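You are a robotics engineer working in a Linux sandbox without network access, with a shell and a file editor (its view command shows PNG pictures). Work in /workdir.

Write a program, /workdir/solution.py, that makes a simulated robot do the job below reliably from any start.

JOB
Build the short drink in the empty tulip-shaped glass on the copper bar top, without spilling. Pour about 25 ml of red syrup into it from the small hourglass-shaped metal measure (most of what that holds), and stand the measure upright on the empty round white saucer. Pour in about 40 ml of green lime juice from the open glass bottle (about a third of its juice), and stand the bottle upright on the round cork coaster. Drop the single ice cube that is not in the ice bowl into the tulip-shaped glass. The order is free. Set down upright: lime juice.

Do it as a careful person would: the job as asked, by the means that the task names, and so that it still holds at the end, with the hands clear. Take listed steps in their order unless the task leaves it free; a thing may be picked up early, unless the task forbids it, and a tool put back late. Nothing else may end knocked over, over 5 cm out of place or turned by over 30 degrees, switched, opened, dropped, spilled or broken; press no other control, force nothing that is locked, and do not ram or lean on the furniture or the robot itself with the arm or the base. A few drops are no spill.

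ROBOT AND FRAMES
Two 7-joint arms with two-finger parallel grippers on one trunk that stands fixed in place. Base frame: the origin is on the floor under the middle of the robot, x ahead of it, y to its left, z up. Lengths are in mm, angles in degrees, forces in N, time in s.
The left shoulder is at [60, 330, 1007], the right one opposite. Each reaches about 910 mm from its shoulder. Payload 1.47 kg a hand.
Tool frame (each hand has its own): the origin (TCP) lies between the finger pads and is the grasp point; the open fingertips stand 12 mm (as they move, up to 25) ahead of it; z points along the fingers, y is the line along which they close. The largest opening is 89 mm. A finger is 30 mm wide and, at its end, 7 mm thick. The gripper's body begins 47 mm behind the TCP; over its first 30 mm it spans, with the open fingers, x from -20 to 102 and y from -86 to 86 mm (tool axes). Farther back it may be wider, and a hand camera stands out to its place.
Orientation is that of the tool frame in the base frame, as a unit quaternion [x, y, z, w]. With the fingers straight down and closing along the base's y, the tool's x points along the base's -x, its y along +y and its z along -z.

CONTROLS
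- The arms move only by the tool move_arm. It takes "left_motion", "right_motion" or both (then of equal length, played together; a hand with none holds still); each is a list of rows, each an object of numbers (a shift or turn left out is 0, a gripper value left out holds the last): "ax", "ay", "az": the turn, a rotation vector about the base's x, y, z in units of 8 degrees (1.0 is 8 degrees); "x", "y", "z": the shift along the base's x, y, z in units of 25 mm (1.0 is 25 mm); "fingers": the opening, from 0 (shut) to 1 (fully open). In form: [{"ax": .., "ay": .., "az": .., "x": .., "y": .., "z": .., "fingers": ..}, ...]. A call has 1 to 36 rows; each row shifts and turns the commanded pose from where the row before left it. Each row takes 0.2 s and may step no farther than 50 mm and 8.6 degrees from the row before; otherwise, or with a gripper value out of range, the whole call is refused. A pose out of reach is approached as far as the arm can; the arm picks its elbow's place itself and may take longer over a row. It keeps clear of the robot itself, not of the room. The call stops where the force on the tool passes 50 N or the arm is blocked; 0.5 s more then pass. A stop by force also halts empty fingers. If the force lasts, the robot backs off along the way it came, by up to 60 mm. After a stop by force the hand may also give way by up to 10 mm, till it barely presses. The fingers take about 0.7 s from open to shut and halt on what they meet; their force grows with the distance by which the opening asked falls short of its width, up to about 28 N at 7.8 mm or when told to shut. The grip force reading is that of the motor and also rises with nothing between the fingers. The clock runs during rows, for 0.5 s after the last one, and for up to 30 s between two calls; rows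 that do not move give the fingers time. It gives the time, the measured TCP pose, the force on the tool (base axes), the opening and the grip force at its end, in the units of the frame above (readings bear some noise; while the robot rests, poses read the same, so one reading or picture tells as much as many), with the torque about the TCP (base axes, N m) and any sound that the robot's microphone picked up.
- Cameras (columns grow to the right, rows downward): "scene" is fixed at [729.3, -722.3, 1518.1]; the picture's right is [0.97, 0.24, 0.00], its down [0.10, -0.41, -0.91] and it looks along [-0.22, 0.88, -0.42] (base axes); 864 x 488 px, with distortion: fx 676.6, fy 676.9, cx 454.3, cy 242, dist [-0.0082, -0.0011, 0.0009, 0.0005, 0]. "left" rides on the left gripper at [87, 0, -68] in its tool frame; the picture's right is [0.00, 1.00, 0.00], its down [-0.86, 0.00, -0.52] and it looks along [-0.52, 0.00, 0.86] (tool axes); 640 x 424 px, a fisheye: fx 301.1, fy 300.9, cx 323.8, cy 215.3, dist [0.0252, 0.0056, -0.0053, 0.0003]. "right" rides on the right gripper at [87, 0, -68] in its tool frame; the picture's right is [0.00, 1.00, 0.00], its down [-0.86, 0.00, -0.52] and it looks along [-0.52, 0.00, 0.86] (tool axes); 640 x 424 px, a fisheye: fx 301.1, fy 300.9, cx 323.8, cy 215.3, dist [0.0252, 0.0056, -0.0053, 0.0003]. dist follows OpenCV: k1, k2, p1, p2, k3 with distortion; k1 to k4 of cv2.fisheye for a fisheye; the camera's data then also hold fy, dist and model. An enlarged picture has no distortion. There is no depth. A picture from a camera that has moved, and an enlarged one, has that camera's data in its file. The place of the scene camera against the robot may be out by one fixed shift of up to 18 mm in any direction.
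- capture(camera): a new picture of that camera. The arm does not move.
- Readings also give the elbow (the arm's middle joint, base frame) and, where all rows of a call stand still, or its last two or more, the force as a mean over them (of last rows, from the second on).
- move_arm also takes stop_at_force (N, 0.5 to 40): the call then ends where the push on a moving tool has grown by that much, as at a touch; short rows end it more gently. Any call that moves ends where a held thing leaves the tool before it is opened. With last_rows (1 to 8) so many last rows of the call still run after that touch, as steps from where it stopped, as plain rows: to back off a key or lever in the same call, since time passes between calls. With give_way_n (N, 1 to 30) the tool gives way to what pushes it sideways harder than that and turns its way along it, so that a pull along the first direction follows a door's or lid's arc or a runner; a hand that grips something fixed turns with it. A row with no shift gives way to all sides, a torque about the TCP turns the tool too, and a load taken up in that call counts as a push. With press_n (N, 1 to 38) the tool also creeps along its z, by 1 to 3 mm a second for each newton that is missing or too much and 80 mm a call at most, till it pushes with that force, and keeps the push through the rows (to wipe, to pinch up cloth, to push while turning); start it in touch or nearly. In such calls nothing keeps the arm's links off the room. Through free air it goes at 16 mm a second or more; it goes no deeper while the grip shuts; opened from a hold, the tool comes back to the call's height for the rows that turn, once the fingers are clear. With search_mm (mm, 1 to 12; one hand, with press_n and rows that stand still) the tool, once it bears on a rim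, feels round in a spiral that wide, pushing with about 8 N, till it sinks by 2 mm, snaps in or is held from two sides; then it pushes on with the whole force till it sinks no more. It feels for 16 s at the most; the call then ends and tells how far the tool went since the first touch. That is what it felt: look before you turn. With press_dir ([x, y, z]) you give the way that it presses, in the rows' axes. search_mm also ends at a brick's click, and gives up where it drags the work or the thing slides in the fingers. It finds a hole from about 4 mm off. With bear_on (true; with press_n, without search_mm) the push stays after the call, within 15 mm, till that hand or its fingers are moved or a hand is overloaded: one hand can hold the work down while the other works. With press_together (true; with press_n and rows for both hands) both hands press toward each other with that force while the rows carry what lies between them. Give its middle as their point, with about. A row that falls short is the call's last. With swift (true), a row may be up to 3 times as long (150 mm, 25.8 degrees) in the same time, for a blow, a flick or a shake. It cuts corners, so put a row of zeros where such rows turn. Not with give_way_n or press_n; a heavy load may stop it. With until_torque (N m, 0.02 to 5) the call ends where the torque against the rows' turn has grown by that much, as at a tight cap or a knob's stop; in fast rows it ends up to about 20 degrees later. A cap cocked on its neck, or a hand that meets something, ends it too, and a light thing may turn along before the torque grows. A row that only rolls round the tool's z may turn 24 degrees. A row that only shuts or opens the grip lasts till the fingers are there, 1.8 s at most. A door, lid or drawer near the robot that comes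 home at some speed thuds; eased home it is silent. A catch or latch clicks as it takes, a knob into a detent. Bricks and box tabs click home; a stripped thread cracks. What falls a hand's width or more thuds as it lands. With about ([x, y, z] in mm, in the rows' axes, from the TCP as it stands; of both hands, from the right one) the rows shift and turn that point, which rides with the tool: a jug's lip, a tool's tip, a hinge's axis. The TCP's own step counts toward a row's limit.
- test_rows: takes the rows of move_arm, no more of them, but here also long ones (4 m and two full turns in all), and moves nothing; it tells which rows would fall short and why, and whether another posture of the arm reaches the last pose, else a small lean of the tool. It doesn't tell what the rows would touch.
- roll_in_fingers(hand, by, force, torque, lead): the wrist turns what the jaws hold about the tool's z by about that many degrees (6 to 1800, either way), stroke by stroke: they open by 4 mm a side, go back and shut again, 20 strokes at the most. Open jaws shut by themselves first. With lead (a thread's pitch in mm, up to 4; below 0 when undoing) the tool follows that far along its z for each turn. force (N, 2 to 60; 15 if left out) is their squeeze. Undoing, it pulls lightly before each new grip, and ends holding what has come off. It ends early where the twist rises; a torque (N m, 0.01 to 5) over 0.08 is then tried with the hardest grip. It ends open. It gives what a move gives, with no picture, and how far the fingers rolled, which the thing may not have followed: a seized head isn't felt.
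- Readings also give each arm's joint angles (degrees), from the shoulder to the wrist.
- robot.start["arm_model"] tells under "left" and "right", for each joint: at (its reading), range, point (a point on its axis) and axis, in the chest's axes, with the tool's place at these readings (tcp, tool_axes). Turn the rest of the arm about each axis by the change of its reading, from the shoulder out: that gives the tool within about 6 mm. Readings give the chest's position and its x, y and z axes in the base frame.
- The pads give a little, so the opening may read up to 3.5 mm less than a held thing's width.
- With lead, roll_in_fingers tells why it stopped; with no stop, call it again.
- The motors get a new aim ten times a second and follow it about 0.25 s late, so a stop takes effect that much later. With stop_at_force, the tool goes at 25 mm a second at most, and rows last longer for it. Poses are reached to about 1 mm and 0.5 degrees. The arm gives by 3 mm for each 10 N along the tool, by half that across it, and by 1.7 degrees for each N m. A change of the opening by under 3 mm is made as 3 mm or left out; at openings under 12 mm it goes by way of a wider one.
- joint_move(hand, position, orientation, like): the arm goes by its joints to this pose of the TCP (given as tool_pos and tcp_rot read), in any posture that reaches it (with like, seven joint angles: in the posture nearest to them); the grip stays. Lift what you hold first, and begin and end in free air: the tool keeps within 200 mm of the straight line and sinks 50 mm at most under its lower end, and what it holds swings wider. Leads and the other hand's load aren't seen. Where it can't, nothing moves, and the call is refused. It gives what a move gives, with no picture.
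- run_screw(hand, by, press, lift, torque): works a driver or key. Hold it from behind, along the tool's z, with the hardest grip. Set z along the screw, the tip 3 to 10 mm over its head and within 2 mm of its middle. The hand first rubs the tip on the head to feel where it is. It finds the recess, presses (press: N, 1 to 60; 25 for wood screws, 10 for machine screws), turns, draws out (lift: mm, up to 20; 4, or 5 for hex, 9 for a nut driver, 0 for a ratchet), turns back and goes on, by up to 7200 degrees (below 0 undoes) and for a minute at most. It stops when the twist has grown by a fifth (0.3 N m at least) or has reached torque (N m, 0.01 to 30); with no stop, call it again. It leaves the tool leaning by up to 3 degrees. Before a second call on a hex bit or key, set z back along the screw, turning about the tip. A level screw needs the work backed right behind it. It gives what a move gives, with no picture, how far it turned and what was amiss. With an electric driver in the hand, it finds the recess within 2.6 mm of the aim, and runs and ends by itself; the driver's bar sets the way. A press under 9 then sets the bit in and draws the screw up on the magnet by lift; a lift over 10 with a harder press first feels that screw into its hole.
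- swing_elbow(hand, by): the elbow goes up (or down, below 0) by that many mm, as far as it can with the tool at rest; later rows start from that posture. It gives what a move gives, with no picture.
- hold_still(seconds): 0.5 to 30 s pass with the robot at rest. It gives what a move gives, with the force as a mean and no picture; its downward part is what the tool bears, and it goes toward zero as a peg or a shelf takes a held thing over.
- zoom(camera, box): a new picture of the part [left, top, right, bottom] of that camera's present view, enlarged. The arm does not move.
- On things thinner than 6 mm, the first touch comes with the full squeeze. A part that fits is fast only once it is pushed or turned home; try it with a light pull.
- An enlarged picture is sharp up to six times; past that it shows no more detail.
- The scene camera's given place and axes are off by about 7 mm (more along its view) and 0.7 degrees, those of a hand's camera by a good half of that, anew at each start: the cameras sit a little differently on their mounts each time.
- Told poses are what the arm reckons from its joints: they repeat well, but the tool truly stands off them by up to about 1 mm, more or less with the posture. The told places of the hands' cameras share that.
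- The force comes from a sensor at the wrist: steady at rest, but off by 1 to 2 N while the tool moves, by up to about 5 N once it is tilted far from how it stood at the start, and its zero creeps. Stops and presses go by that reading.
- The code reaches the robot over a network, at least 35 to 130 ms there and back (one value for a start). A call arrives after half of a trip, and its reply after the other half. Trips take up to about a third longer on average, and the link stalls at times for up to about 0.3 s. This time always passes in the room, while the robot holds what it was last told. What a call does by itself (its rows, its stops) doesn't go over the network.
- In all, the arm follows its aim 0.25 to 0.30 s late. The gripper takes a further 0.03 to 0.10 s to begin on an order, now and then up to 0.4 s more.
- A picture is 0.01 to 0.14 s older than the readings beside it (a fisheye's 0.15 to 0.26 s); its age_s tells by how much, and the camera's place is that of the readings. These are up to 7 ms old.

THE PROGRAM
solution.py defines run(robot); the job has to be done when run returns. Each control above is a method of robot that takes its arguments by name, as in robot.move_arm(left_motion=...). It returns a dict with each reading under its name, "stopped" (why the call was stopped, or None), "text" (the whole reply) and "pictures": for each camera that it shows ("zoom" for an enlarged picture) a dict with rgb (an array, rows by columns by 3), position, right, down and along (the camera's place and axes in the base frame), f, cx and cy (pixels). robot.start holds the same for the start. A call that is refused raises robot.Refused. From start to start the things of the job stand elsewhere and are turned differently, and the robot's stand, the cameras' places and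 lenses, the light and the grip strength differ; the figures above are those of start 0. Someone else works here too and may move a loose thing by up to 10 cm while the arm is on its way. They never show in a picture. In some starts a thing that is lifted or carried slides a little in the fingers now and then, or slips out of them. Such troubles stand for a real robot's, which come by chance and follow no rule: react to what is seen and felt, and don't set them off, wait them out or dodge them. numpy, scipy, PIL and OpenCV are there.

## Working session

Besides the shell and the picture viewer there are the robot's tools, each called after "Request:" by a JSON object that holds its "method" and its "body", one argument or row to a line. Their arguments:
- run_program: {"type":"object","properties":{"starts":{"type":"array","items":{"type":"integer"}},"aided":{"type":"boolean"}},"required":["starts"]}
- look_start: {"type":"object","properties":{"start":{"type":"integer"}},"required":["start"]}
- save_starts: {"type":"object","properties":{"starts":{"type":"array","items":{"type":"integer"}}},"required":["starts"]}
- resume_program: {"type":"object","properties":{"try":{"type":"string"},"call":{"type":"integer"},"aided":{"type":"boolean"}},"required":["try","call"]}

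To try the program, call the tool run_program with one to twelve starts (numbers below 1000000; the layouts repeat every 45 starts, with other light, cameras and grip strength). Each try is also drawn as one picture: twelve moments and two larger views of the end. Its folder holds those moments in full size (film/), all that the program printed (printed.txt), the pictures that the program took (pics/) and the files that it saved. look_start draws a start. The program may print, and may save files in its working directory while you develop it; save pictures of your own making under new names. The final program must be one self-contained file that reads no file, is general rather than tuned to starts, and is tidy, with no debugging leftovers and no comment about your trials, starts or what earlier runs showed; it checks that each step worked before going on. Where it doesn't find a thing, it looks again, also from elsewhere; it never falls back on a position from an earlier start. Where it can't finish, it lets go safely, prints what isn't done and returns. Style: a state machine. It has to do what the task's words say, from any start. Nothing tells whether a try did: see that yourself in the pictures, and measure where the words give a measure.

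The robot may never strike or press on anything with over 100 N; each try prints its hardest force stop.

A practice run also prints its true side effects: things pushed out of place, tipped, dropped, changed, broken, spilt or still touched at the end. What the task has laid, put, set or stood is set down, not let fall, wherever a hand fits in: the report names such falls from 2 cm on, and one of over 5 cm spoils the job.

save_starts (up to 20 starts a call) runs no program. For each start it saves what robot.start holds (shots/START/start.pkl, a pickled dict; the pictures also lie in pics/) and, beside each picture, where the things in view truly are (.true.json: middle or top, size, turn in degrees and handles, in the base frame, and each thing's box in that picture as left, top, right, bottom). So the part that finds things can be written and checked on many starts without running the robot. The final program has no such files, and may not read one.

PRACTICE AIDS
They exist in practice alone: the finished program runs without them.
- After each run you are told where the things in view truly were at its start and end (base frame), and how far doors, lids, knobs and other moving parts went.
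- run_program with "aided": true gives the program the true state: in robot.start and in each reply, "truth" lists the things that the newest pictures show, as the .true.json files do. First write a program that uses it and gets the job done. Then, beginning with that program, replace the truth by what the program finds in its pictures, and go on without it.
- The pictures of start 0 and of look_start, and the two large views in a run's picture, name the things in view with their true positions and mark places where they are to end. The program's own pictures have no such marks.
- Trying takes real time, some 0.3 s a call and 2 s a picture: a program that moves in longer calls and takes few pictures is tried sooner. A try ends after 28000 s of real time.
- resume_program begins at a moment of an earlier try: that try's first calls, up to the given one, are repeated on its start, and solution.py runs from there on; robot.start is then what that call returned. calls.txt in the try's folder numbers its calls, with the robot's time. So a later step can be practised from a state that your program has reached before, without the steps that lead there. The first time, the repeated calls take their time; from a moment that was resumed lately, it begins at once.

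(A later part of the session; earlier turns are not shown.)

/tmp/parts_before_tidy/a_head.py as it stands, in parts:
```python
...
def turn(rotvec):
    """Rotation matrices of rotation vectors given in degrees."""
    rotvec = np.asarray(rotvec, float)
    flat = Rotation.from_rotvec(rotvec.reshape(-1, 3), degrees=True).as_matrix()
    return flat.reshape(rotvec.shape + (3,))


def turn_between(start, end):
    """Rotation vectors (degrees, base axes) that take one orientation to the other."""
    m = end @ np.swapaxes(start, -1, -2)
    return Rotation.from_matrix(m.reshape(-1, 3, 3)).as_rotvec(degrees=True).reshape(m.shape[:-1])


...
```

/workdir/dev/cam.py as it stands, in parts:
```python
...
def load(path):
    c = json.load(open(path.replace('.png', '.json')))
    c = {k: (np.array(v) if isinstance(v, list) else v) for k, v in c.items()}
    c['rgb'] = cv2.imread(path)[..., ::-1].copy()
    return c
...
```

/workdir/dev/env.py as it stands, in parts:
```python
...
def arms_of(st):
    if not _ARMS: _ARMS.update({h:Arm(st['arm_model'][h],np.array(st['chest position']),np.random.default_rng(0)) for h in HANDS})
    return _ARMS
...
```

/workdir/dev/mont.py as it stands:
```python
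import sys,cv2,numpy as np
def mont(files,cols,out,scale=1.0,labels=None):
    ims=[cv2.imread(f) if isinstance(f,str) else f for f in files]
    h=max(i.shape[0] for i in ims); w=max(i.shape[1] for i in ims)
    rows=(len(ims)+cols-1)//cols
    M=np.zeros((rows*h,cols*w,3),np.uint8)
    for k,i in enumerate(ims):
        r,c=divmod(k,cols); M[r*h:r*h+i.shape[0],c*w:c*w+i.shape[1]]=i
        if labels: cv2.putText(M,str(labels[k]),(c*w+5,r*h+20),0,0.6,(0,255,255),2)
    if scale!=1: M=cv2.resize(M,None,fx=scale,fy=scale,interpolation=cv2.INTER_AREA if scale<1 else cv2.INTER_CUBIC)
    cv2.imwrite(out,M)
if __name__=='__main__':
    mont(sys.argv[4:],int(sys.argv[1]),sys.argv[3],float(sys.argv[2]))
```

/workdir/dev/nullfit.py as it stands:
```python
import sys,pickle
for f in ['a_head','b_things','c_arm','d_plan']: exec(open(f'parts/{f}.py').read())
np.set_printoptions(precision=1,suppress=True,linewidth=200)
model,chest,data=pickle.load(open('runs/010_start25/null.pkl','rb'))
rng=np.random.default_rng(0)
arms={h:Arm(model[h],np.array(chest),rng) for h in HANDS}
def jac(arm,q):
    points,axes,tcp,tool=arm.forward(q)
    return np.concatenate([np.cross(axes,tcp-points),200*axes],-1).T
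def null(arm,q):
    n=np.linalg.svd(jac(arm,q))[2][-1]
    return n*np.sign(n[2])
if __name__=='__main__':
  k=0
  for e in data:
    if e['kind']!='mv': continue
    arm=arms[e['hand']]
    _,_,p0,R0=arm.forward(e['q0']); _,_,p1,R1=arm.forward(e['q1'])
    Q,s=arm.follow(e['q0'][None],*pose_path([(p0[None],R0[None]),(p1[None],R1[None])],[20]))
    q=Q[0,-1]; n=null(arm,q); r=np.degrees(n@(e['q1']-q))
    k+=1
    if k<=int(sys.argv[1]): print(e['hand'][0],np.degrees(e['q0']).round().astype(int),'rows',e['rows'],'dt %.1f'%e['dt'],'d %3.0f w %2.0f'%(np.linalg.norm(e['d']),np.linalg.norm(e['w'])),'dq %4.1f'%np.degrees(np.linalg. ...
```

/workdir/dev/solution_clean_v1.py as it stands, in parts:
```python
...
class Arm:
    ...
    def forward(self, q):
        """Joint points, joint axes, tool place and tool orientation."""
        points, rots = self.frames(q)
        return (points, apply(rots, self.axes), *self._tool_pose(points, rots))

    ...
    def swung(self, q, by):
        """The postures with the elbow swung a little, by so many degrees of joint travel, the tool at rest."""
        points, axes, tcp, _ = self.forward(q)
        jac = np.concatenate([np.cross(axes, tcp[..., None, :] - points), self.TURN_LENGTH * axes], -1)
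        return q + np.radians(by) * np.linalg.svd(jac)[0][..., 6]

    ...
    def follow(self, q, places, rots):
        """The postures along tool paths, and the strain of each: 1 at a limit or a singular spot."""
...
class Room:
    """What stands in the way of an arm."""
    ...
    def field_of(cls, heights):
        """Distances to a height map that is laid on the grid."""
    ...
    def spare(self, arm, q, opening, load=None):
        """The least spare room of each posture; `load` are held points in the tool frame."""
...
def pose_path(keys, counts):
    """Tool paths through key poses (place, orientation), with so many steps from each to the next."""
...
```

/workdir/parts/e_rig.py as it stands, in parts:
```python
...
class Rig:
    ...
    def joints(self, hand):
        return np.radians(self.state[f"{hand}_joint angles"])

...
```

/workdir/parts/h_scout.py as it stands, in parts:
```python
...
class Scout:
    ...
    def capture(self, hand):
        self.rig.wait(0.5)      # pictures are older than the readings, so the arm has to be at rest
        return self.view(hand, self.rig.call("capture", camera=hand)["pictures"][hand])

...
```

Request:
{"method": "run_program", "body": {
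  "starts": [108],
  "aided": true
}}

```text
start 108: the program ran to its end; ended at 481 s after 276 calls; force stops 0; side effects: none; picture: runs/052_start108/film.png
truly, at the start (base frame, mm): spirit measure middle [691.0, 17.0, 984.0], turned -40.0 degrees; tulip glass middle [455.0, 48.0, 995.0], turned -134.0 degrees; saucer middle [886.0, 225.0, 950.0], turned 49.0 degrees; lime juice bottle middle [462.0, 170.0, 1025.0], turned -50.0 degrees; coaster middle [840.0, -3.0, 943.0], turned -178.0 degrees; ice cube middle [401.0, -138.0, 952.0], turned -30.0 degrees; mint sprig middle [438.0, 340.0, 1106.0], turned 64.0 degrees; long mocktail middle [438.0, 340.0, 1018.0], turned 90.0 degrees; bottle cap middle [406.0, 466.0, 1106.0], turned 100.0 degrees; nozzle cap middle [489.0, 436.0, 1113.0], turned 90.0 degrees; nozzle cap middle [525.0, -338.0, 1113.0], turned 90.0 degrees; juice cup middle [472.0, -232.0, 975.0], turned 90.0 degrees; glass bottle middle [406.0, 466.0, 1025.0], turned 100.0 degrees; tea syrup bottle middle [489.0, 436.0, 1021.0], turned 90.0 degrees; hibiscus syrup bottle middle [525.0, -338.0, 1021.0], turned 90.0 degrees; cocktail strainer middle [418.0, -321.0, 947.0], turned 90.0 degrees
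truly, at the end (base frame, mm): spirit measure middle [887.0, 225.0, 990.0], turned 40.0 degrees; tulip glass middle [455.0, 48.0, 995.0], turned -134.0 degrees; saucer middle [886.0, 225.0, 950.0], turned 49.0 degrees; lime juice bottle middle [841.0, -3.0, 1030.0], turned -98.0 degrees; coaster middle [840.0, -3.0, 943.0], turned -178.0 degrees; bottle cap middle [406.0, 466.0, 1106.0], turned 100.0 degrees; tea carafe middle [460.0, -710.0, 1065.0], turned 90.0 degrees; nozzle cap middle [489.0, 436.0, 1113.0], turned 90.0 degrees; shaker top middle [450.0, -585.0, 1004.0], turned 90.0 degrees; tin lid middle [627.0, 435.0, 1085.0], turned 59.0 degrees; steel straw middle [415.0, -860.0, 1044.0], turned -144.0 degrees; highball glass middle [630.0, -685.0, 1018.0], turned 90.0 degrees; shaker tin middle [515.0, -470.0, 1027.0], turned 90.0 degrees; lime middle [495.0, 591.0, 968.0], turned 93.0 degrees; nozzle cap middle [525.0, -338.0, 1113.0], turned 90.0 degrees; mint sprig middle [438.0, 340.0, 1106.0], turned 64.0 degrees
```

```bash
cd /workdir; cat runs/052_start108/log.txt | grep -E "plan|carry|drift|TROUBLE|step " | cut -c1-260; cat > solution.py <<'EOF'
import pickle
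def run(robot):
    s = {k: v for k, v in robot.start.items()}
    pickle.dump(s, open('state.pkl', 'wb'))
    print(s['text'][:1500])
    r = robot.capture(camera='scene'); r = robot.zoom(camera='scene', box=[200, 20, 560, 330])
EOF
```

```text
 190 #96 t101.8    plan mLP>[561 -77] w27 p26 c4.2 | bLP>S w71 p18 c7.8 | cL>S w26 p48 c3.5 | mL>S w27 p32 c2.7
 231 #109 t152.3    carry pour feet [[691.0, 16.0, 965.0], [670.0, 38.0, 1059.0], [554.0, 36.0, 1059.0], [438.0, 34.0, 1059.0], [438.0, 34.0, 1059.0]] yaws [35.4 35.4 36.2 37.1 37.1] cost [3.]
 309 #125 t183.7    carry stand feet [[439.0, 35.0, 1059.0], [452.0, 34.0, 1188.0], [502.0, -21.0, 1188.0], [552.0, -76.0, 1188.0], [561.0, -78.0, 965.0]] yaws [37.1 37.1 20.7  4.3  4.3] cost [1.]
 359 #141 t225.3    step left to [ 42.9 -20.3 -43.8 103.2   1.   16.8   0.3] got [ 10.7 -14.1 -17.4 101.8  29.9  19.7 -19.7] off 57
 362 #142 t228.0    step left to [ 40.4 -17.3 -23.7 114.9  38.9 -15.7 -25.7] got [-26.  -17.   31.4 102.9 105.7   3.1 -77.4] off 94
 383 #153 t243.6    carry pour feet [[462.0, 170.0, 964.0], [462.0, 170.0, 1089.0], [462.0, 126.0, 1089.0], [463.0, 82.0, 1089.0], [463.0, 82.0, 1089.0]] yaws [  4.1   4.1  -3.9 -11.9 -11.9] cost [5.4]
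 623 #189 t312.6    carry stand feet [[462.0, 83.0, 1089.0], [462.0, 83.0, 1135.0], [618.0, 31.0, 1135.0], [773.0, -21.0, 1135.0], [841.0, -3.0, 982.0]] yaws [-12.  -12.  -30.3 -48.7 -48.7] cost [3.2]
 719 #216 t369.6    carry stand feet [[401.0, -138.0, 965.0], [401.0, -138.0, 1066.0], [428.0, -45.0, 1066.0], [455.0, 48.0, 1066.0], [456.0, 48.0, 1066.0]] yaws [-29.4 -29.4 -32.4 -35.5 -35.5] cost [2.8]
 795 #247 t419.6    carry stand feet [[562.0, -78.0, 966.0], [560.0, -78.0, 976.0], [724.0, 76.0, 976.0], [888.0, 230.0, 976.0], [886.0, 225.0, 976.0]] yaws [243.7 243.7 300.7 357.7 357.7] cost [1.9]
```

Request:
{"method": "resume_program", "body": {
  "try": "051_start108",
  "call": 179,
  "aided": true
}}

```text
start 108: the program ran to its end; ended at 303 s after 2 calls; force stops 0; side effects: bottle lime is still touched; picture: runs/053_start108/film.png
truly, at the start (base frame, mm): spirit measure middle [691.0, 17.0, 984.0], turned -40.0 degrees; tulip glass middle [455.0, 48.0, 995.0], turned -134.0 degrees; saucer middle [886.0, 225.0, 950.0], turned 49.0 degrees; lime juice bottle middle [462.0, 170.0, 1025.0], turned -50.0 degrees; coaster middle [840.0, -3.0, 943.0], turned -178.0 degrees; ice cube middle [401.0, -138.0, 952.0], turned -30.0 degrees; mint sprig middle [438.0, 340.0, 1106.0], turned 64.0 degrees; long mocktail middle [438.0, 340.0, 1018.0], turned 90.0 degrees; bottle cap middle [406.0, 466.0, 1106.0], turned 100.0 degrees; nozzle cap middle [489.0, 436.0, 1113.0], turned 90.0 degrees; nozzle cap middle [525.0, -338.0, 1113.0], turned 90.0 degrees; juice cup middle [472.0, -232.0, 975.0], turned 90.0 degrees; glass bottle middle [406.0, 466.0, 1025.0], turned 100.0 degrees; tea syrup bottle middle [489.0, 436.0, 1021.0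], turned 90.0 degrees; hibiscus syrup bottle middle [525.0, -338.0, 1021.0], turned 90.0 degrees; cocktail strainer middle [418.0, -321.0, 947.0], turned 90.0 degrees
truly, at the end (base frame, mm): spirit measure middle [563.0, -78.0, 984.0], turned -75.0 degrees; tulip glass middle [455.0, 48.0, 995.0], turned -134.0 degrees; saucer middle [886.0, 225.0, 950.0], turned 49.0 degrees; lime juice bottle middle [451.0, 82.0, 1174.0], turned -49.0 degrees; coaster middle [840.0, -3.0, 943.0], turned -178.0 degrees; ice cube middle [401.0, -138.0, 952.0], turned -30.0 degrees; mint sprig middle [438.0, 340.0, 1106.0], turned 64.0 degrees; long mocktail middle [438.0, 340.0, 1018.0], turned 90.0 degrees; tea carafe middle [460.0, -710.0, 1065.0], turned 90.0 degrees; nozzle cap middle [489.0, 436.0, 1113.0], turned 90.0 degrees; juice cup middle [472.0, -232.0, 975.0], turned 90.0 degrees; tin lid middle [666.0, -206.0, 1085.0], turned 118.0 degrees; shaker top middle [450.0, -585.0, 1004.0], turned 90.0 degrees; tea syrup bottle middle [489.0, 436.0, 1021.0], turned 90.0 degrees; bottle cap middle [406.0, 466.0, 1106.0], turned 100.0 degrees; tea tin middle [666.0, -206.0, 1015.0], turned 118.0 degrees
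clock: 303.3
left_tool_pos: [444.6, 81.5, 1150.3]
left_tcp_rot: [0.825, 0.04, 0.564, -0.028]
left_wrist_force: [-0.7, 0.4, -2.5]
left_moment: [-0.06, -0.01, -0.1]
left_grip_width: 70.4
left_gripper_force: 27.9
left_joint angles: [98.8, -4.0, -31.7, 120.8, 100.4, -66.7, -68.4]
left_elbow: [83.9, 302.0, 1302.1]
right_tool_pos: [504.5, -660.4, 1371.1]
right_tcp_rot: [0.844, -0.259, 0.449, 0.136]
right_wrist_force: [0.0, -0.1, -0.4]
right_moment: [-0.02, -0.01, 0.01]
right_grip_width: 88.7
right_gripper_force: 0.1
right_joint angles: [21.6, -20.3, -44.4, 90.9, -25.0, 48.3, 12.6]
right_elbow: [12.0, -389.2, 1295.2]
left joints allow a turn about the tool's z of: [100.0, -240.0]
chest position: [0.0, 0.1, 1007.0]
chest axes: [[1.0, 0.0, 0.0], [0.0, 1.0, 0.0], [0.0, 0.0, 1.0]]
```

Request:
{"method": "resume_program", "body": {
  "try": "051_start108",
  "call": 180,
  "aided": true
}}

```text
start 108: the program ran to its end; ended at 308 s after 2 calls; force stops 0; side effects: mint was pushed out of place; bottle lime is still touched; mocktail is still touched; picture: runs/054_start108/film.png
truly, at the start (base frame, mm): spirit measure middle [691.0, 17.0, 984.0], turned -40.0 degrees; tulip glass middle [455.0, 48.0, 995.0], turned -134.0 degrees; saucer middle [886.0, 225.0, 950.0], turned 49.0 degrees; lime juice bottle middle [462.0, 170.0, 1025.0], turned -50.0 degrees; coaster middle [840.0, -3.0, 943.0], turned -178.0 degrees; ice cube middle [401.0, -138.0, 952.0], turned -30.0 degrees; mint sprig middle [438.0, 340.0, 1106.0], turned 64.0 degrees; long mocktail middle [438.0, 340.0, 1018.0], turned 90.0 degrees; bottle cap middle [406.0, 466.0, 1106.0], turned 100.0 degrees; nozzle cap middle [489.0, 436.0, 1113.0], turned 90.0 degrees; nozzle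 cap middle [525.0, -338.0, 1113.0], turned 90.0 degrees; juice cup middle [472.0, -232.0, 975.0], turned 90.0 degrees; glass bottle middle [406.0, 466.0, 1025.0], turned 100.0 degrees; tea syrup bottle middle [489.0, 436.0, 1021.0], turned 90.0 degrees; hibiscus syrup bottle middle [525.0, -338.0, 1021.0], turned 90.0 degrees; cocktail strainer middle [418.0, -321.0, 947.0], turned 90.0 degrees
truly, at the end (base frame, mm): spirit measure middle [563.0, -78.0, 984.0], turned -75.0 degrees; tulip glass middle [455.0, 48.0, 995.0], turned -134.0 degrees; saucer middle [886.0, 225.0, 950.0], turned 49.0 degrees; lime juice bottle middle [750.0, 10.0, 1180.0], turned -89.0 degrees; coaster middle [840.0, -3.0, 943.0], turned -178.0 degrees; ice cube middle [401.0, -138.0, 952.0], turned -30.0 degrees; tin lid middle [666.0, -206.0, 1085.0], turned 118.0 degrees; tea tin middle [666.0, -206.0, 1015.0], turned 118.0 degrees; bottle cap middle [850.0, -200.0, 946.0], turned 90.0 degrees; tea carafe middle [460.0, -710.0, 1065.0], turned 90.0 degrees; shaker top middle [450.0, -585.0, 1004.0], turned 90.0 degrees; steel straw middle [415.0, -860.0, 1044.0], turned -144.0 degrees; highball glass middle [630.0, -685.0, 1018.0], turned 90.0 degrees; shaker tin middle [515.0, -470.0, 1027.0], turned 90.0 degrees; juice cup middle [472.0, -232.0, 975.0], turned 90.0 degrees; nozzle cap middle [525.0, -338.0, 1113.0], turned 90.0 degrees
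clock: 308.3
left_tool_pos: [746.3, 14.1, 1157.0]
left_tcp_rot: [0.781, -0.269, 0.535, 0.175]
left_wrist_force: [-1.0, 0.0, -2.9]
left_moment: [-0.01, -0.06, 0.05]
left_grip_width: 70.0
left_gripper_force: 26.5
left_joint angles: [-3.1, 53.0, 76.1, 44.5, 118.1, -39.0, -173.0]
left_elbow: [303.9, 292.0, 1173.1]
left hand out of reach, approached as far as the arm can: row 21 (row 21: joint 7 at its end (1 is at the shoulder); short by 17.0 mm and 2.0 degrees)
right_tool_pos: [504.3, -660.8, 1371.0]
right_tcp_rot: [0.844, -0.259, 0.449, 0.136]
right_wrist_force: [0.1, -0.2, -0.5]
right_moment: [-0.03, -0.02, 0.01]
right_grip_width: 88.7
right_gripper_force: 0.1
right_joint angles: [21.6, -20.3, -44.4, 90.9, -25.0, 48.3, 12.5]
right_elbow: [12.0, -389.2, 1295.2]
left joints allow a turn about the tool's z of: [0.0, -360.0]
the left forearm leant on something, up to 21 N
chest position: [0.1, 0.0, 1007.0]
chest axes: [[1.0, 0.0, 0.0], [0.0, 1.0, 0.0001], [0.0, -0.0001, 1.0]]
heard: thud
stops so far: 1
stopped in row 21 (left hand): the arm was blocked (forearm on something outside); the commanded pose is now the measured one
```

```bash
cd /workdir; cp dev/solution_clean_v1.py solution.py; cat > /tmp/a108.py <<'EOF'
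exec(open('/workdir/dev/env.py').read())
a=pickle.load(open('runs/053_start108/state.pkl','rb')); b=pickle.load(open('runs/054_start108/state.pkl','rb'))
arms=arms_of(pickle.load(open('shots/0/start.pkl','rb'))); arm=arms['left']
def pose(s): return np.array(s['left_tool_pos']),Rotation.from_quat(s['left_tcp_rot']).as_matrix()
q0=np.radians(a['left_joint angles']); q1=np.radians(b['left_joint angles'])
(p0,R0),(p1,R1)=pose(a),pose(b)
P,R=pose_path([(p0[None],R0[None]),(p1[None],R1[None])],[18])
H=np.load(sorted(glob.glob('runs/052_start108/heights*.npy'))[0]).astype(np.float32)
room=Room(Room.field_of(H),{})
print(np.degrees(arm.low),np.degrees(arm.high))
for by in (0,-3,3,-6,6,-10,10):
    qs,strain=arm.follow(arm.swung(q0[None],by),P,R); qs=qs[0]
    print('swing',by,'strain',strain,'spare',room.spare(arm,qs,70.).round())
    if by==0:
        for q in qs: print('   ',np.degrees(q).round(), arm.forward(q)[0][3].round())
    else: print('   ',np.degrees(qs[-1]).round())
print('real',np.degrees(q1), room.spare(arm,q1[None],70.))
EOF
python3 /tmp/a108.py; cat dev/nullfit2.py | head -70
```

```text
[-175. -116. -175.   -3. -175.  -95. -175.] [175. 118. 175. 181. 175. 155. 175.]
swing 0 strain [1.6] spare [32. 32. 32. 32. 32. 32. 32. 32. 32. 32. 32. 32. 32. 32. 32. 32. 32. 32.]
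    [ 98.  -4. -33. 120.  99. -63. -70.] [  85.  303. 1303.]
    [ 97.  -4. -34. 120.  97. -59. -71.] [  86.  303. 1302.]
    [ 96.  -3. -36. 119.  96. -54. -72.] [  88.  302. 1302.]
    [ 95.  -3. -37. 118.  95. -50. -73.] [  89.  300. 1302.]
    [ 94.  -2. -38. 117.  94. -45. -75.] [  91.  298. 1302.]
    [ 92.  -1. -40. 116.  93. -41. -76.] [  92.  294. 1301.]
    [ 91.   0. -41. 115.  92. -36. -77.] [  94.  290. 1300.]
    [ 90.   2. -43. 113.  92. -30. -78.] [  96.  284. 1299.]
    [ 88.   3. -44. 111.  92. -25. -79.] [  98.  276. 1297.]
    [ 86.   6. -45. 109.  93. -19. -82.] [ 102.  268. 1295.]
    [ 78.   8. -40. 105. 100. -14. -90.] [ 109.  260. 1292.]
    [ 65.   8. -28. 108.  80. -12. -72.] [ 118.  264. 1292.]
    [ 61.  10. -27. 104.  81.  -7. -74.] [ 127.  258. 1288.]
    [ 58.  12. -27. 101.  83.  -2. -77.] [ 137.  251. 1283.]
    [ 56.  15. -28.  97.  83.   3. -78.] [ 148.  243. 1278.]
    [ 53.  18. -28.  94.  83.   8. -78.] [ 160.  237. 1272.]
    [ 51.  21. -28.  89.  83.  13. -78.] [ 173.  230. 1264.]
    [ 48.  24. -28.  85.  83.  18. -78.] [ 187.  225. 1255.]
swing -3 strain [1.6] spare [32. 32. 32. 32. 32. 32. 32. 32. 32. 32. 32. 32. 32. 32. 32. 32. 32. 32.]
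    [ 49.  25. -29.  85.  83.  18. -78.]
swing 3 strain [1.6] spare [32. 32. 32. 32. 32. 32. 32. 32. 32. 32. 32. 32. 32. 32. 32. 32. 32. 32.]
    [ 48.  24. -28.  85.  82.  18. -78.]
swing -6 strain [1.5] spare [32. 32. 32. 32. 32. 32. 32. 32. 32. 32. 32. 32. 32. 32. 32. 32. 32. 32.]
    [ 49.  25. -30.  85.  83.  19. -78.]
swing 6 strain [1.5] spare [32. 32. 32. 32. 32. 32. 32. 32. 32. 32. 32. 32. 32. 32. 32. 32. 32. 32.]
    [ 48.  24. -28.  85.  82.  18. -78.]
swing -10 strain [1.4] spare [32. 32. 32. 32. 32. 32. 32. 32. 32. 32. 32. 32. 32. 32. 32. 32. 32. 32.]
    [ 51.  25. -32.  85.  84.  19. -78.]
swing 10 strain [1.4] spare [32. 32. 32. 32. 32. 32. 32. 32. 32. 32. 32. 32. 32. 32. 32. 32. 32. 32.]
    [ 48.  24. -28.  85.  82.  18. -78.]
real [  -3.1   53.    76.1   44.5  118.1  -39.  -173. ] [-51.8]
exec(open('dev/nullfit.py').read().split("if __name__")[0])
R=[]
for e in data:
    if e['kind']!='mv': continue
    arm=arms[e['hand']]
    _,_,p0,R0=arm.forward(e['q0']); _,_,p1,R1=arm.forward(e['q1'])
    Q,s=arm.follow(e['q0'][None],*pose_path([(p0[None],R0[None]),(p1[None],R1[None])],[20]))
    q=Q[0,-1]; n=null(arm,q); r=np.degrees(n@(e['q1']-q))
    e.update(r=r,n=n,dq=np.degrees(Q[0,-1]-e['q0']),mid=Q[0,9])
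    R.append(e)
pickle.dump(R,open('/tmp/R.pkl','wb'))
r=np.array([e['r'] for e in R]); dq=np.array([np.linalg.norm(e['dq']) for e in R])
print(len(R),np.percentile(abs(r),[50,80,90,95,99]))
for i in np.argsort(-abs(r))[:28]:
    e=R[i]; arm=arms[e['hand']]
    print(e['hand'][0],np.degrees(e['q0']).round().astype(int),'rows',e['rows'],'dt %.1f'%e['dt'],'d %3.0f w %2.0f'%(np.linalg.norm(e['d']),np.linalg.norm(e['w'])),'dq',e['dq'].round().astype(int),'null %5.1f'%e['r'],(e['n']*10).round().astype(int),'sv %.0f'%np.linalg.svd(jac(arm,e['mid']))[1][-1],'elb',np.round(e['elbow']).astype(int))
# weighted norm: n.W.dq=0 -> r = -sum n_i w_i dq_i
A=np.array([null(arms[e['hand']],e['mid'])*np.sign(null(arms[e['hand']],e['mid'])@e['n'])*e['dq'] for e in R])
sel=abs(r)<4
w=np.linalg.lstsq(A[sel],-r[sel],rcond=0.02)[0]; print((w*100),np.std(r[sel]),np.std((r+A@w)[sel]))
```

```bash
cd /workdir; ls runs/*/joints.pkl | wc -l; cat > /tmp/sing.py <<'EOF'
exec(open('/workdir/dev/env.py').read())
arms=arms_of(pickle.load(open('shots/0/start.pkl','rb')))
def sv(arm,q):
    points, axes, tcp, _ = arm.forward(q)
    jac = np.concatenate([np.cross(axes, tcp[..., None, :] - points), arm.TURN_LENGTH * axes], -1)
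    return np.linalg.svd(jac,compute_uv=False)[...,-1]
out=[]
for f in sorted(glob.glob('runs/*/joints.pkl')):
    J=pickle.load(open(f,'rb'))
    for (n0,_,_,s0),(n,c,k,s1) in zip(J,J[1:]):
        if c!='move_arm': continue
        h='left' if 'left_motion' in k else 'right'; rows=k[h+'_motion']
        if 'x' not in rows[0] or k.get('stop_at_force'): continue
        q0,p,R=s0[h][:3]; P=[];Rs=[]
        # model frame offset
        arm=arms[h]
        for r in rows:
            p=p+25*np.array([r['x'],r['y'],r['z']]); R=turn(8*np.array([r['ax'],r['ay'],r['az']]))@R; P.append(p);Rs.append(R)
        P=np.array(P);Rs=np.array(Rs)
        qs,strain=arm.follow(q0[None],P[None],Rs[None]); qs=qs[0]
        d=np.linalg.norm(arm.forward(qs[-1])[0]-arm.forward(s1[h][0])[0],axis=1).max()
        out.append((f.split('/')[1],n,h,np.linalg.norm(P[-1]-s0[h][1]),np.linalg.norm(turn_between(s0[h][2],Rs[-1])),sv(arm,np.r_[q0[None],qs]).min(),strain[0],d,np.degrees(np.abs(qs[-1]-s1[h][0]).max()),q0,qs,s1[h][0]))
pickle.dump(out,open('/tmp/sing.pkl','wb'))
S=np.array([o[3:9] for o in out]); print(len(S))
big=(S[:,0]+4*S[:,1])>100
for lo,hi in ((0,10),(10,15),(15,20),(20,25),(25,30),(30,40),(40,50),(50,70),(70,200)):
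    m=big&(S[:,2]>=lo)&(S[:,2]<hi)
    if m.any(): print(lo,hi,m.sum(),'drift mm',np.percentile(S[m,4],[50,90,100]),'joint deg',np.percentile(S[m,5],[50,90,100]),'strain',np.percentile(S[m,3],[50,90,100])*10)
for i in np.argsort(-S[:,4])[:15]: print(out[i][:3],S[i],np.degrees(out[i][9]).round(),np.degrees(out[i][11]).round())
a=pickle.load(open('runs/053_start108/state.pkl','rb')); b=pickle.load(open('runs/054_start108/state.pkl','rb')); arm=arms['left']
def pose(s): return np.array(s['left_tool_pos']),Rotation.from_quat(s['left_tcp_rot']).as_matrix()
(p0,R0),(p1,R1)=pose(a),pose(b)
P,R=pose_path([(p0[None],R0[None]),(p1[None],R1[None])],[18])
print(sv(arm,arm.follow(np.radians(a['left_joint angles'])[None],P,R)[0][0]))
EOF
export OMP_NUM_THREADS=1 OPENBLAS_NUM_THREADS=1; time python3 /tmp/sing.py
```

```text
43
1464
0 10 2 drift mm [3.3 4.  4.1] joint deg [1.7 2.2 2.4] strain [2.3 2.4 2.4]
10 15 4 drift mm [4.5 8.  9.2] joint deg [2.2 3.7 4.2] strain [3.3 3.3 3.3]
15 20 9 drift mm [ 3.5  8.2 20.1] joint deg [2.  4.  8.6] strain [1.9 2.5 2.7]
20 25 14 drift mm [ 2.9  5.8 12.2] joint deg [1.9 4.8 6.9] strain [1.8 2.5 2.6]
25 30 19 drift mm [ 2.7  7.7 12.1] joint deg [1.6 3.4 5.8] strain [1.6 2.1 4.6]
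30 40 53 drift mm [ 3.1  5.8 14.4] joint deg [1.1 2.5 7. ] strain [1.2 2.2 3.3]
40 50 82 drift mm [2.1 4.5 8.1] joint deg [1.  2.3 5.6] strain [ 1.3  2.2 12.5]
50 70 184 drift mm [ 2.2  4.4 15.3] joint deg [1.  2.6 6. ] strain [0.9 1.6 4.5]
70 200 181 drift mm [ 1.6  3.3 37.4] joint deg [1.  3.1 6.1] strain [0.9 1.5 1.9]
('043_start19', 175, 'left') [124.1   0.1  89.7   0.1  37.4   6.1] [ 36. -24.  14. 155. -79.  72. 129.] [ 37. -33.  11. 149. -75.  74. 114.]
('044_start29', 198, 'left') [152.8   0.4  19.8   0.2  20.1   8.6] [ 56.  14. -35.  97. -45.   2.  55.] [ 82.  44. -76. 113. -38. -30.  73.]
('046_start37', 221, 'right') [330.3  15.6  52.2   0.1  15.3   2.6] [ 36.  55.  79.  58. -95.  90.  75.] [-39.  53. 121. 119. -85.  94.  88.]
('046_start39', 115, 'left') [45.2 53.6 37.   0.3 14.4  7. ] [-62.   8. 126. 113. -59.  75. 101.] [-78. -12. 115.  93.  13.  84.  54.]
('052_start108', 185, 'left') [114.1  79.4  60.6   0.2  13.4   6. ] [  86.    2.  -34.  154.   62.  -74. -101.] [102. -22. -34. 137.  81. -59. -67.]
('052_start108', 245, 'left') [83.4  0.2 60.5  0.1 12.7  5.3] [-147.  -42.  148.   67.   74.  103. -114.] [-137.  -43.  144.   76.   79.   96. -118.]
('047_start88', 117, 'left') [56.1 53.1 24.7  0.2 12.2  5.6] [-131.  -43.  144.   40.   44.  115.   60.] [-86. -26. 126.  70.  -8.  84.  72.]
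('047_start82', 186, 'left') [173.   61.1  28.9   0.2  12.1   5.8] [ 57.  -6.  16. 117. -66.  96. 114.] [  66.  -32.  -48.  132. -122.    1.   98.]
('046_start41', 164, 'left') [113.4  79.2  32.9   0.1  12.1   2.6] [ -9. -25.  31. 134. -54.   6.  71.] [ -32.  -29.   60.  140. -106.   35.   63.]
('047_start53', 214, 'right') [141.    4.   58.2   0.2  12.1   2.6] [-24.  38.  75.  82.  -4.  69. -64.] [-67.  34. 112. 114.   2.  64. -66.]
('046_start41', 107, 'left') [112.6   0.3  82.1   0.1  10.    5.2] [-61.   2. 128. 129. -76.  65. 121.] [-66.  17. 140. 124. -75.  80. 108.]
('046_start44', 120, 'left') [43.3 14.1 28.8  0.1 10.   1.9] [ 78. -14. -57. 100.  11.  74. -61.] [ 84. -11. -72.  94.  16.  85. -81.]
('046_start44', 121, 'left') [42.5 14.7 11.7  0.3  9.2  2.6] [ 84. -11. -72.  94.  16.  85. -81.] [108. -17. -95.  85.  10.  95. -93.]
('046_start41', 190, 'left') [165.   53.3  28.9   0.5   9.    4.1] [  7. -24.  19. 126. -41.  18.  53.] [ 58.  20. -50.  82.  78.  54. -77.]
('043_start19', 358, 'right') [217.4  43.1  69.5   0.2   8.1   1.8] [  3.  44.  80.  79. -88.  84.  83.] [-54.  64. 129. 136. -82.  68.  58.]
[64.3 59.4 54.3 48.9 43.1 37.  30.6 23.8 16.7  9.1  3.   2.1  8.1 14.9 22.  28.9 35.9 42.6]
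real	0m10.662s
user	0m10.519s
sys	0m0.116s
```

```bash
cd /workdir; cat > /tmp/sing2.py <<'EOF'
exec(open('/workdir/dev/env.py').read())
arms=arms_of(pickle.load(open('shots/0/start.pkl','rb')))
def sv(arm,q):
    points, axes, tcp, _ = arm.forward(q)
    jac = np.concatenate([np.cross(axes, tcp[..., None, :] - points), arm.TURN_LENGTH * axes], -1)
    return np.linalg.svd(jac,compute_uv=False)[...,-1]
out=pickle.load(open('/tmp/sing.pkl','rb'))
seen=set()
for o in sorted(out,key=lambda o:o[5])[:90]:
    key=(o[0],o[1]//25)
    if key in seen: continue
    seen.add(key)
    qs=np.r_[o[9][None],o[10]]; s=sv(arms[o[2]],qs)
    print(o[:3],np.array(o[3:9]),np.degrees(qs[s.argmin()]).round())
EOF
python3 /tmp/sing2.py; ls runs/044*/heights9*.npy | wc -l
```

```text
('043_start22', 207, 'left') [148.6  80.7   1.    0.2   4.1   2.4] [ 33.  -1. -27. 105. -92. -13.  88.]
('052_start108', 191, 'left') [328.5  36.8   2.    0.2   2.6   1. ] [ 99.  -4. -59. 111.  85. -11. -85.]
('046_start44', 121, 'left') [42.5 14.7 11.7  0.3  9.2  2.6] [ 93.  -6. -87.  90.  21.  91. -91.]
('047_start88', 126, 'left') [211.2   0.3  11.8   0.3   3.9   1.3] [-160.  -58.  138.   30.   39.   68.   -8.]
('046_start38', 179, 'left') [335.9  10.3  12.1   0.3   1.5   1.8] [ 43.  30. -40.  81. -82.  -6. 100.]
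('046_start37', 194, 'left') [187.4   0.4  15.    0.1   4.8   2.9] [ 70.  -7. -55. 131. -43. -22.  29.]
('045_start28', 315, 'left') [ 3.9  5.1 16.5  0.1  2.6  0.8] [  32.   48.    9.   35.    5.  102. -110.]
('045_start34', 128, 'right') [237.3   0.4  17.3   0.1   3.3   2.7] [ 28.  70.  -7.  29.  44.  22. -42.]
('044_start35', 127, 'right') [184.5   0.3  18.4   0.1   3.4   2. ] [-145.  -51.  140.   33.   89.   94.  -79.]
('047_start53', 186, 'left') [449.2  44.9  18.7   0.3   3.5   1.9] [ 67.  13. -51. 101. -94.   1. 105.]
('045_start33', 199, 'left') [295.6  20.2  19.    0.1   1.    1.5] [  79.  -15.  -33.  120.  120.   -1. -128.]
('043_start22', 241, 'left') [182.3  37.6  19.6   0.2   5.2   1.2] [-95.   1. 102. 105.  42.  74. -93.]
('047_start83', 193, 'left') [106.3   0.2  19.7   0.2   4.7   2.7] [ 28.  47. -28.  68. -56. -13.  73.]
('044_start29', 198, 'left') [152.8   0.4  19.8   0.2  20.1   8.6] [ 70.  20. -55. 101. -58.  -8.  74.]
('046_start32', 125, 'left') [71.4  0.5 20.4  0.3  3.1  1.4] [ 20.  66.  37.  34. -87. 126. 117.]
('045_start30', 214, 'left') [25.4  0.4 20.4  0.1  0.6  0.2] [ 57.  -2. -10. 136. -44.   4.  47.]
('045_start33', 162, 'left') [127.5   0.1  20.5   0.1   2.3   2.4] [  64.  -20.  -33.  122.  125.   -3. -135.]
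('047_start88', 187, 'left') [106.1   0.3  21.1   0.2   2.7   1.9] [  38.   12.  -16.   98. -101.    3.  105.]
('047_start66', 197, 'left') [85.8  0.  21.4  0.1  3.   2.3] [ 32.  48. -41.  70. -90.   2. 122.]
('047_start88', 124, 'left') [218.2  18.   21.9   0.2   4.9   1.1] [-100.  -36.  126.   41.    1.  101.   64.]
('043_start14', 223, 'left') [86.4  0.  22.   0.1  1.2  1.2] [ 30.  35. -21.  86. -50. -13.  57.]
('046_start32', 124, 'left') [ 1.9  0.3 22.5  0.2  3.3  1.5] [ 19.  66.  37.  35. -87. 126. 118.]
('046_start37', 204, 'left') [93.1  0.  23.5  0.2  1.9  2.1] [ 72.  -6. -56. 141. -29. -31.  15.]
('046_start32', 152, 'left') [246.8  20.7  23.7   0.2   1.4   1.4] [ 60.  22. -30.  95.  89.   5. -79.]
('047_start53', 163, 'left') [113.8  79.1  23.8   0.2   1.7   0.6] [  57.  -36.  -26.  142. -107.    4.   87.]
('047_start89', 105, 'left') [172.6   0.5  23.9   0.2   3.7   1.2] [ 18.  38.  56.  42. -30. 107. -29.]
('043_start21', 218, 'left') [91.9  0.  24.8  0.1  1.6  0.7] [ 30.  50. -38.  66. -99.   5. 128.]
('046_start43', 189, 'left') [183.6  21.6  25.8   0.1   1.7   1.7] [  38.   11.  -15.   99. -101.    6.  106.]
('047_start88', 203, 'left') [96.7  0.  26.3  0.1  2.3  2. ] [  33.   14.   -9.   98. -122.    7.  126.]
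('046_start43', 125, 'left') [138.6   0.4  28.8   0.1   2.9   1.4] [-150.  -43.  124.   44.   42.   73.  -10.]
('047_start74', 191, 'left') [106.6   0.4  28.8   0.2   2.    1.6] [  29.   12.   -5.   96. -118.    9.  121.]
('046_start41', 190, 'left') [165.   53.3  28.9   0.5   9.    4.1] [ 55. -10. -26. 118.   7.   6. -12.]
('047_start82', 186, 'left') [173.   61.1  28.9   0.2  12.1   5.8] [  57.  -30.  -39.  134. -121.    3.  102.]
('046_start43', 124, 'left') [224.8   1.7  29.6   0.1   3.8   1.9] [-151.  -42.  126.   45.   40.   72.  -10.]
('045_start31', 226, 'right') [33.1  0.3 30.   0.1  2.6  0.9] [  68.   14. -102.  111. -123.  -51.  107.]
('046_start44', 345, 'left') [60.   0.  31.2  0.1  0.9  0.4] [ 101.   13. -100.   97.   44.   87.  -94.]
('044_start35', 240, 'left') [136.3   0.3  31.3   0.1   2.7   1.1] [ 17.  66. -18.  38. -19.  17.  40.]
('043_start24', 209, 'left') [107.1   0.3  31.8   0.1   0.8   0.8] [  -9.    2.   23.  109. -110.   11.  112.]
('045_start33', 106, 'left') [93.7  0.3 32.   0.2  2.6  2. ] [-107.  -20.  121.  129.   41.  -19.  -12.]
('045_start30', 188, 'right') [110.1   0.6  32.1   0.1   2.4   0.7] [ 37.  64. -24.  40. -56.  42.  88.]
('045_start31', 133, 'right') [86.3  0.  32.1  0.1  1.2  0.3] [  4.  20.  11. 104. -20.   3.  16.]
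('046_start37', 162, 'left') [113.7  79.   32.3   0.1   1.    0.5] [  46.  -23.  -12.  133. -103.   12.  102.]
('046_start43', 202, 'left') [93.8  0.  32.3  0.1  1.4  1.6] [  37.   10.  -11.  104. -124.   11.  129.]
('045_start30', 104, 'left') [82.9  0.3 32.4  0.1  1.2  0.3] [-14. -11.  75. 121. -42.  85. 120.]
('044_start27', 128, 'left') [205.8   0.2  32.5   0.1   4.    1.5] [-139.  -42.  139.   47.   -0.   54.   35.]
('045_start33', 200, 'left') [106.5   0.3  32.6   0.2   4.1   2.4] [  79.    6.  -50.  107.  107.   12. -106.]
('047_start83', 205, 'left') [81.2  0.  32.7  0.1  4.6  1.7] [ 38.  57. -48.  72. -40. -23.  74.]
('047_start66', 214, 'left') [25.8  0.7 32.7  0.1  1.8  0.5] [  84.  -28.  -40.  142.  124.  -24. -132.]
6
```

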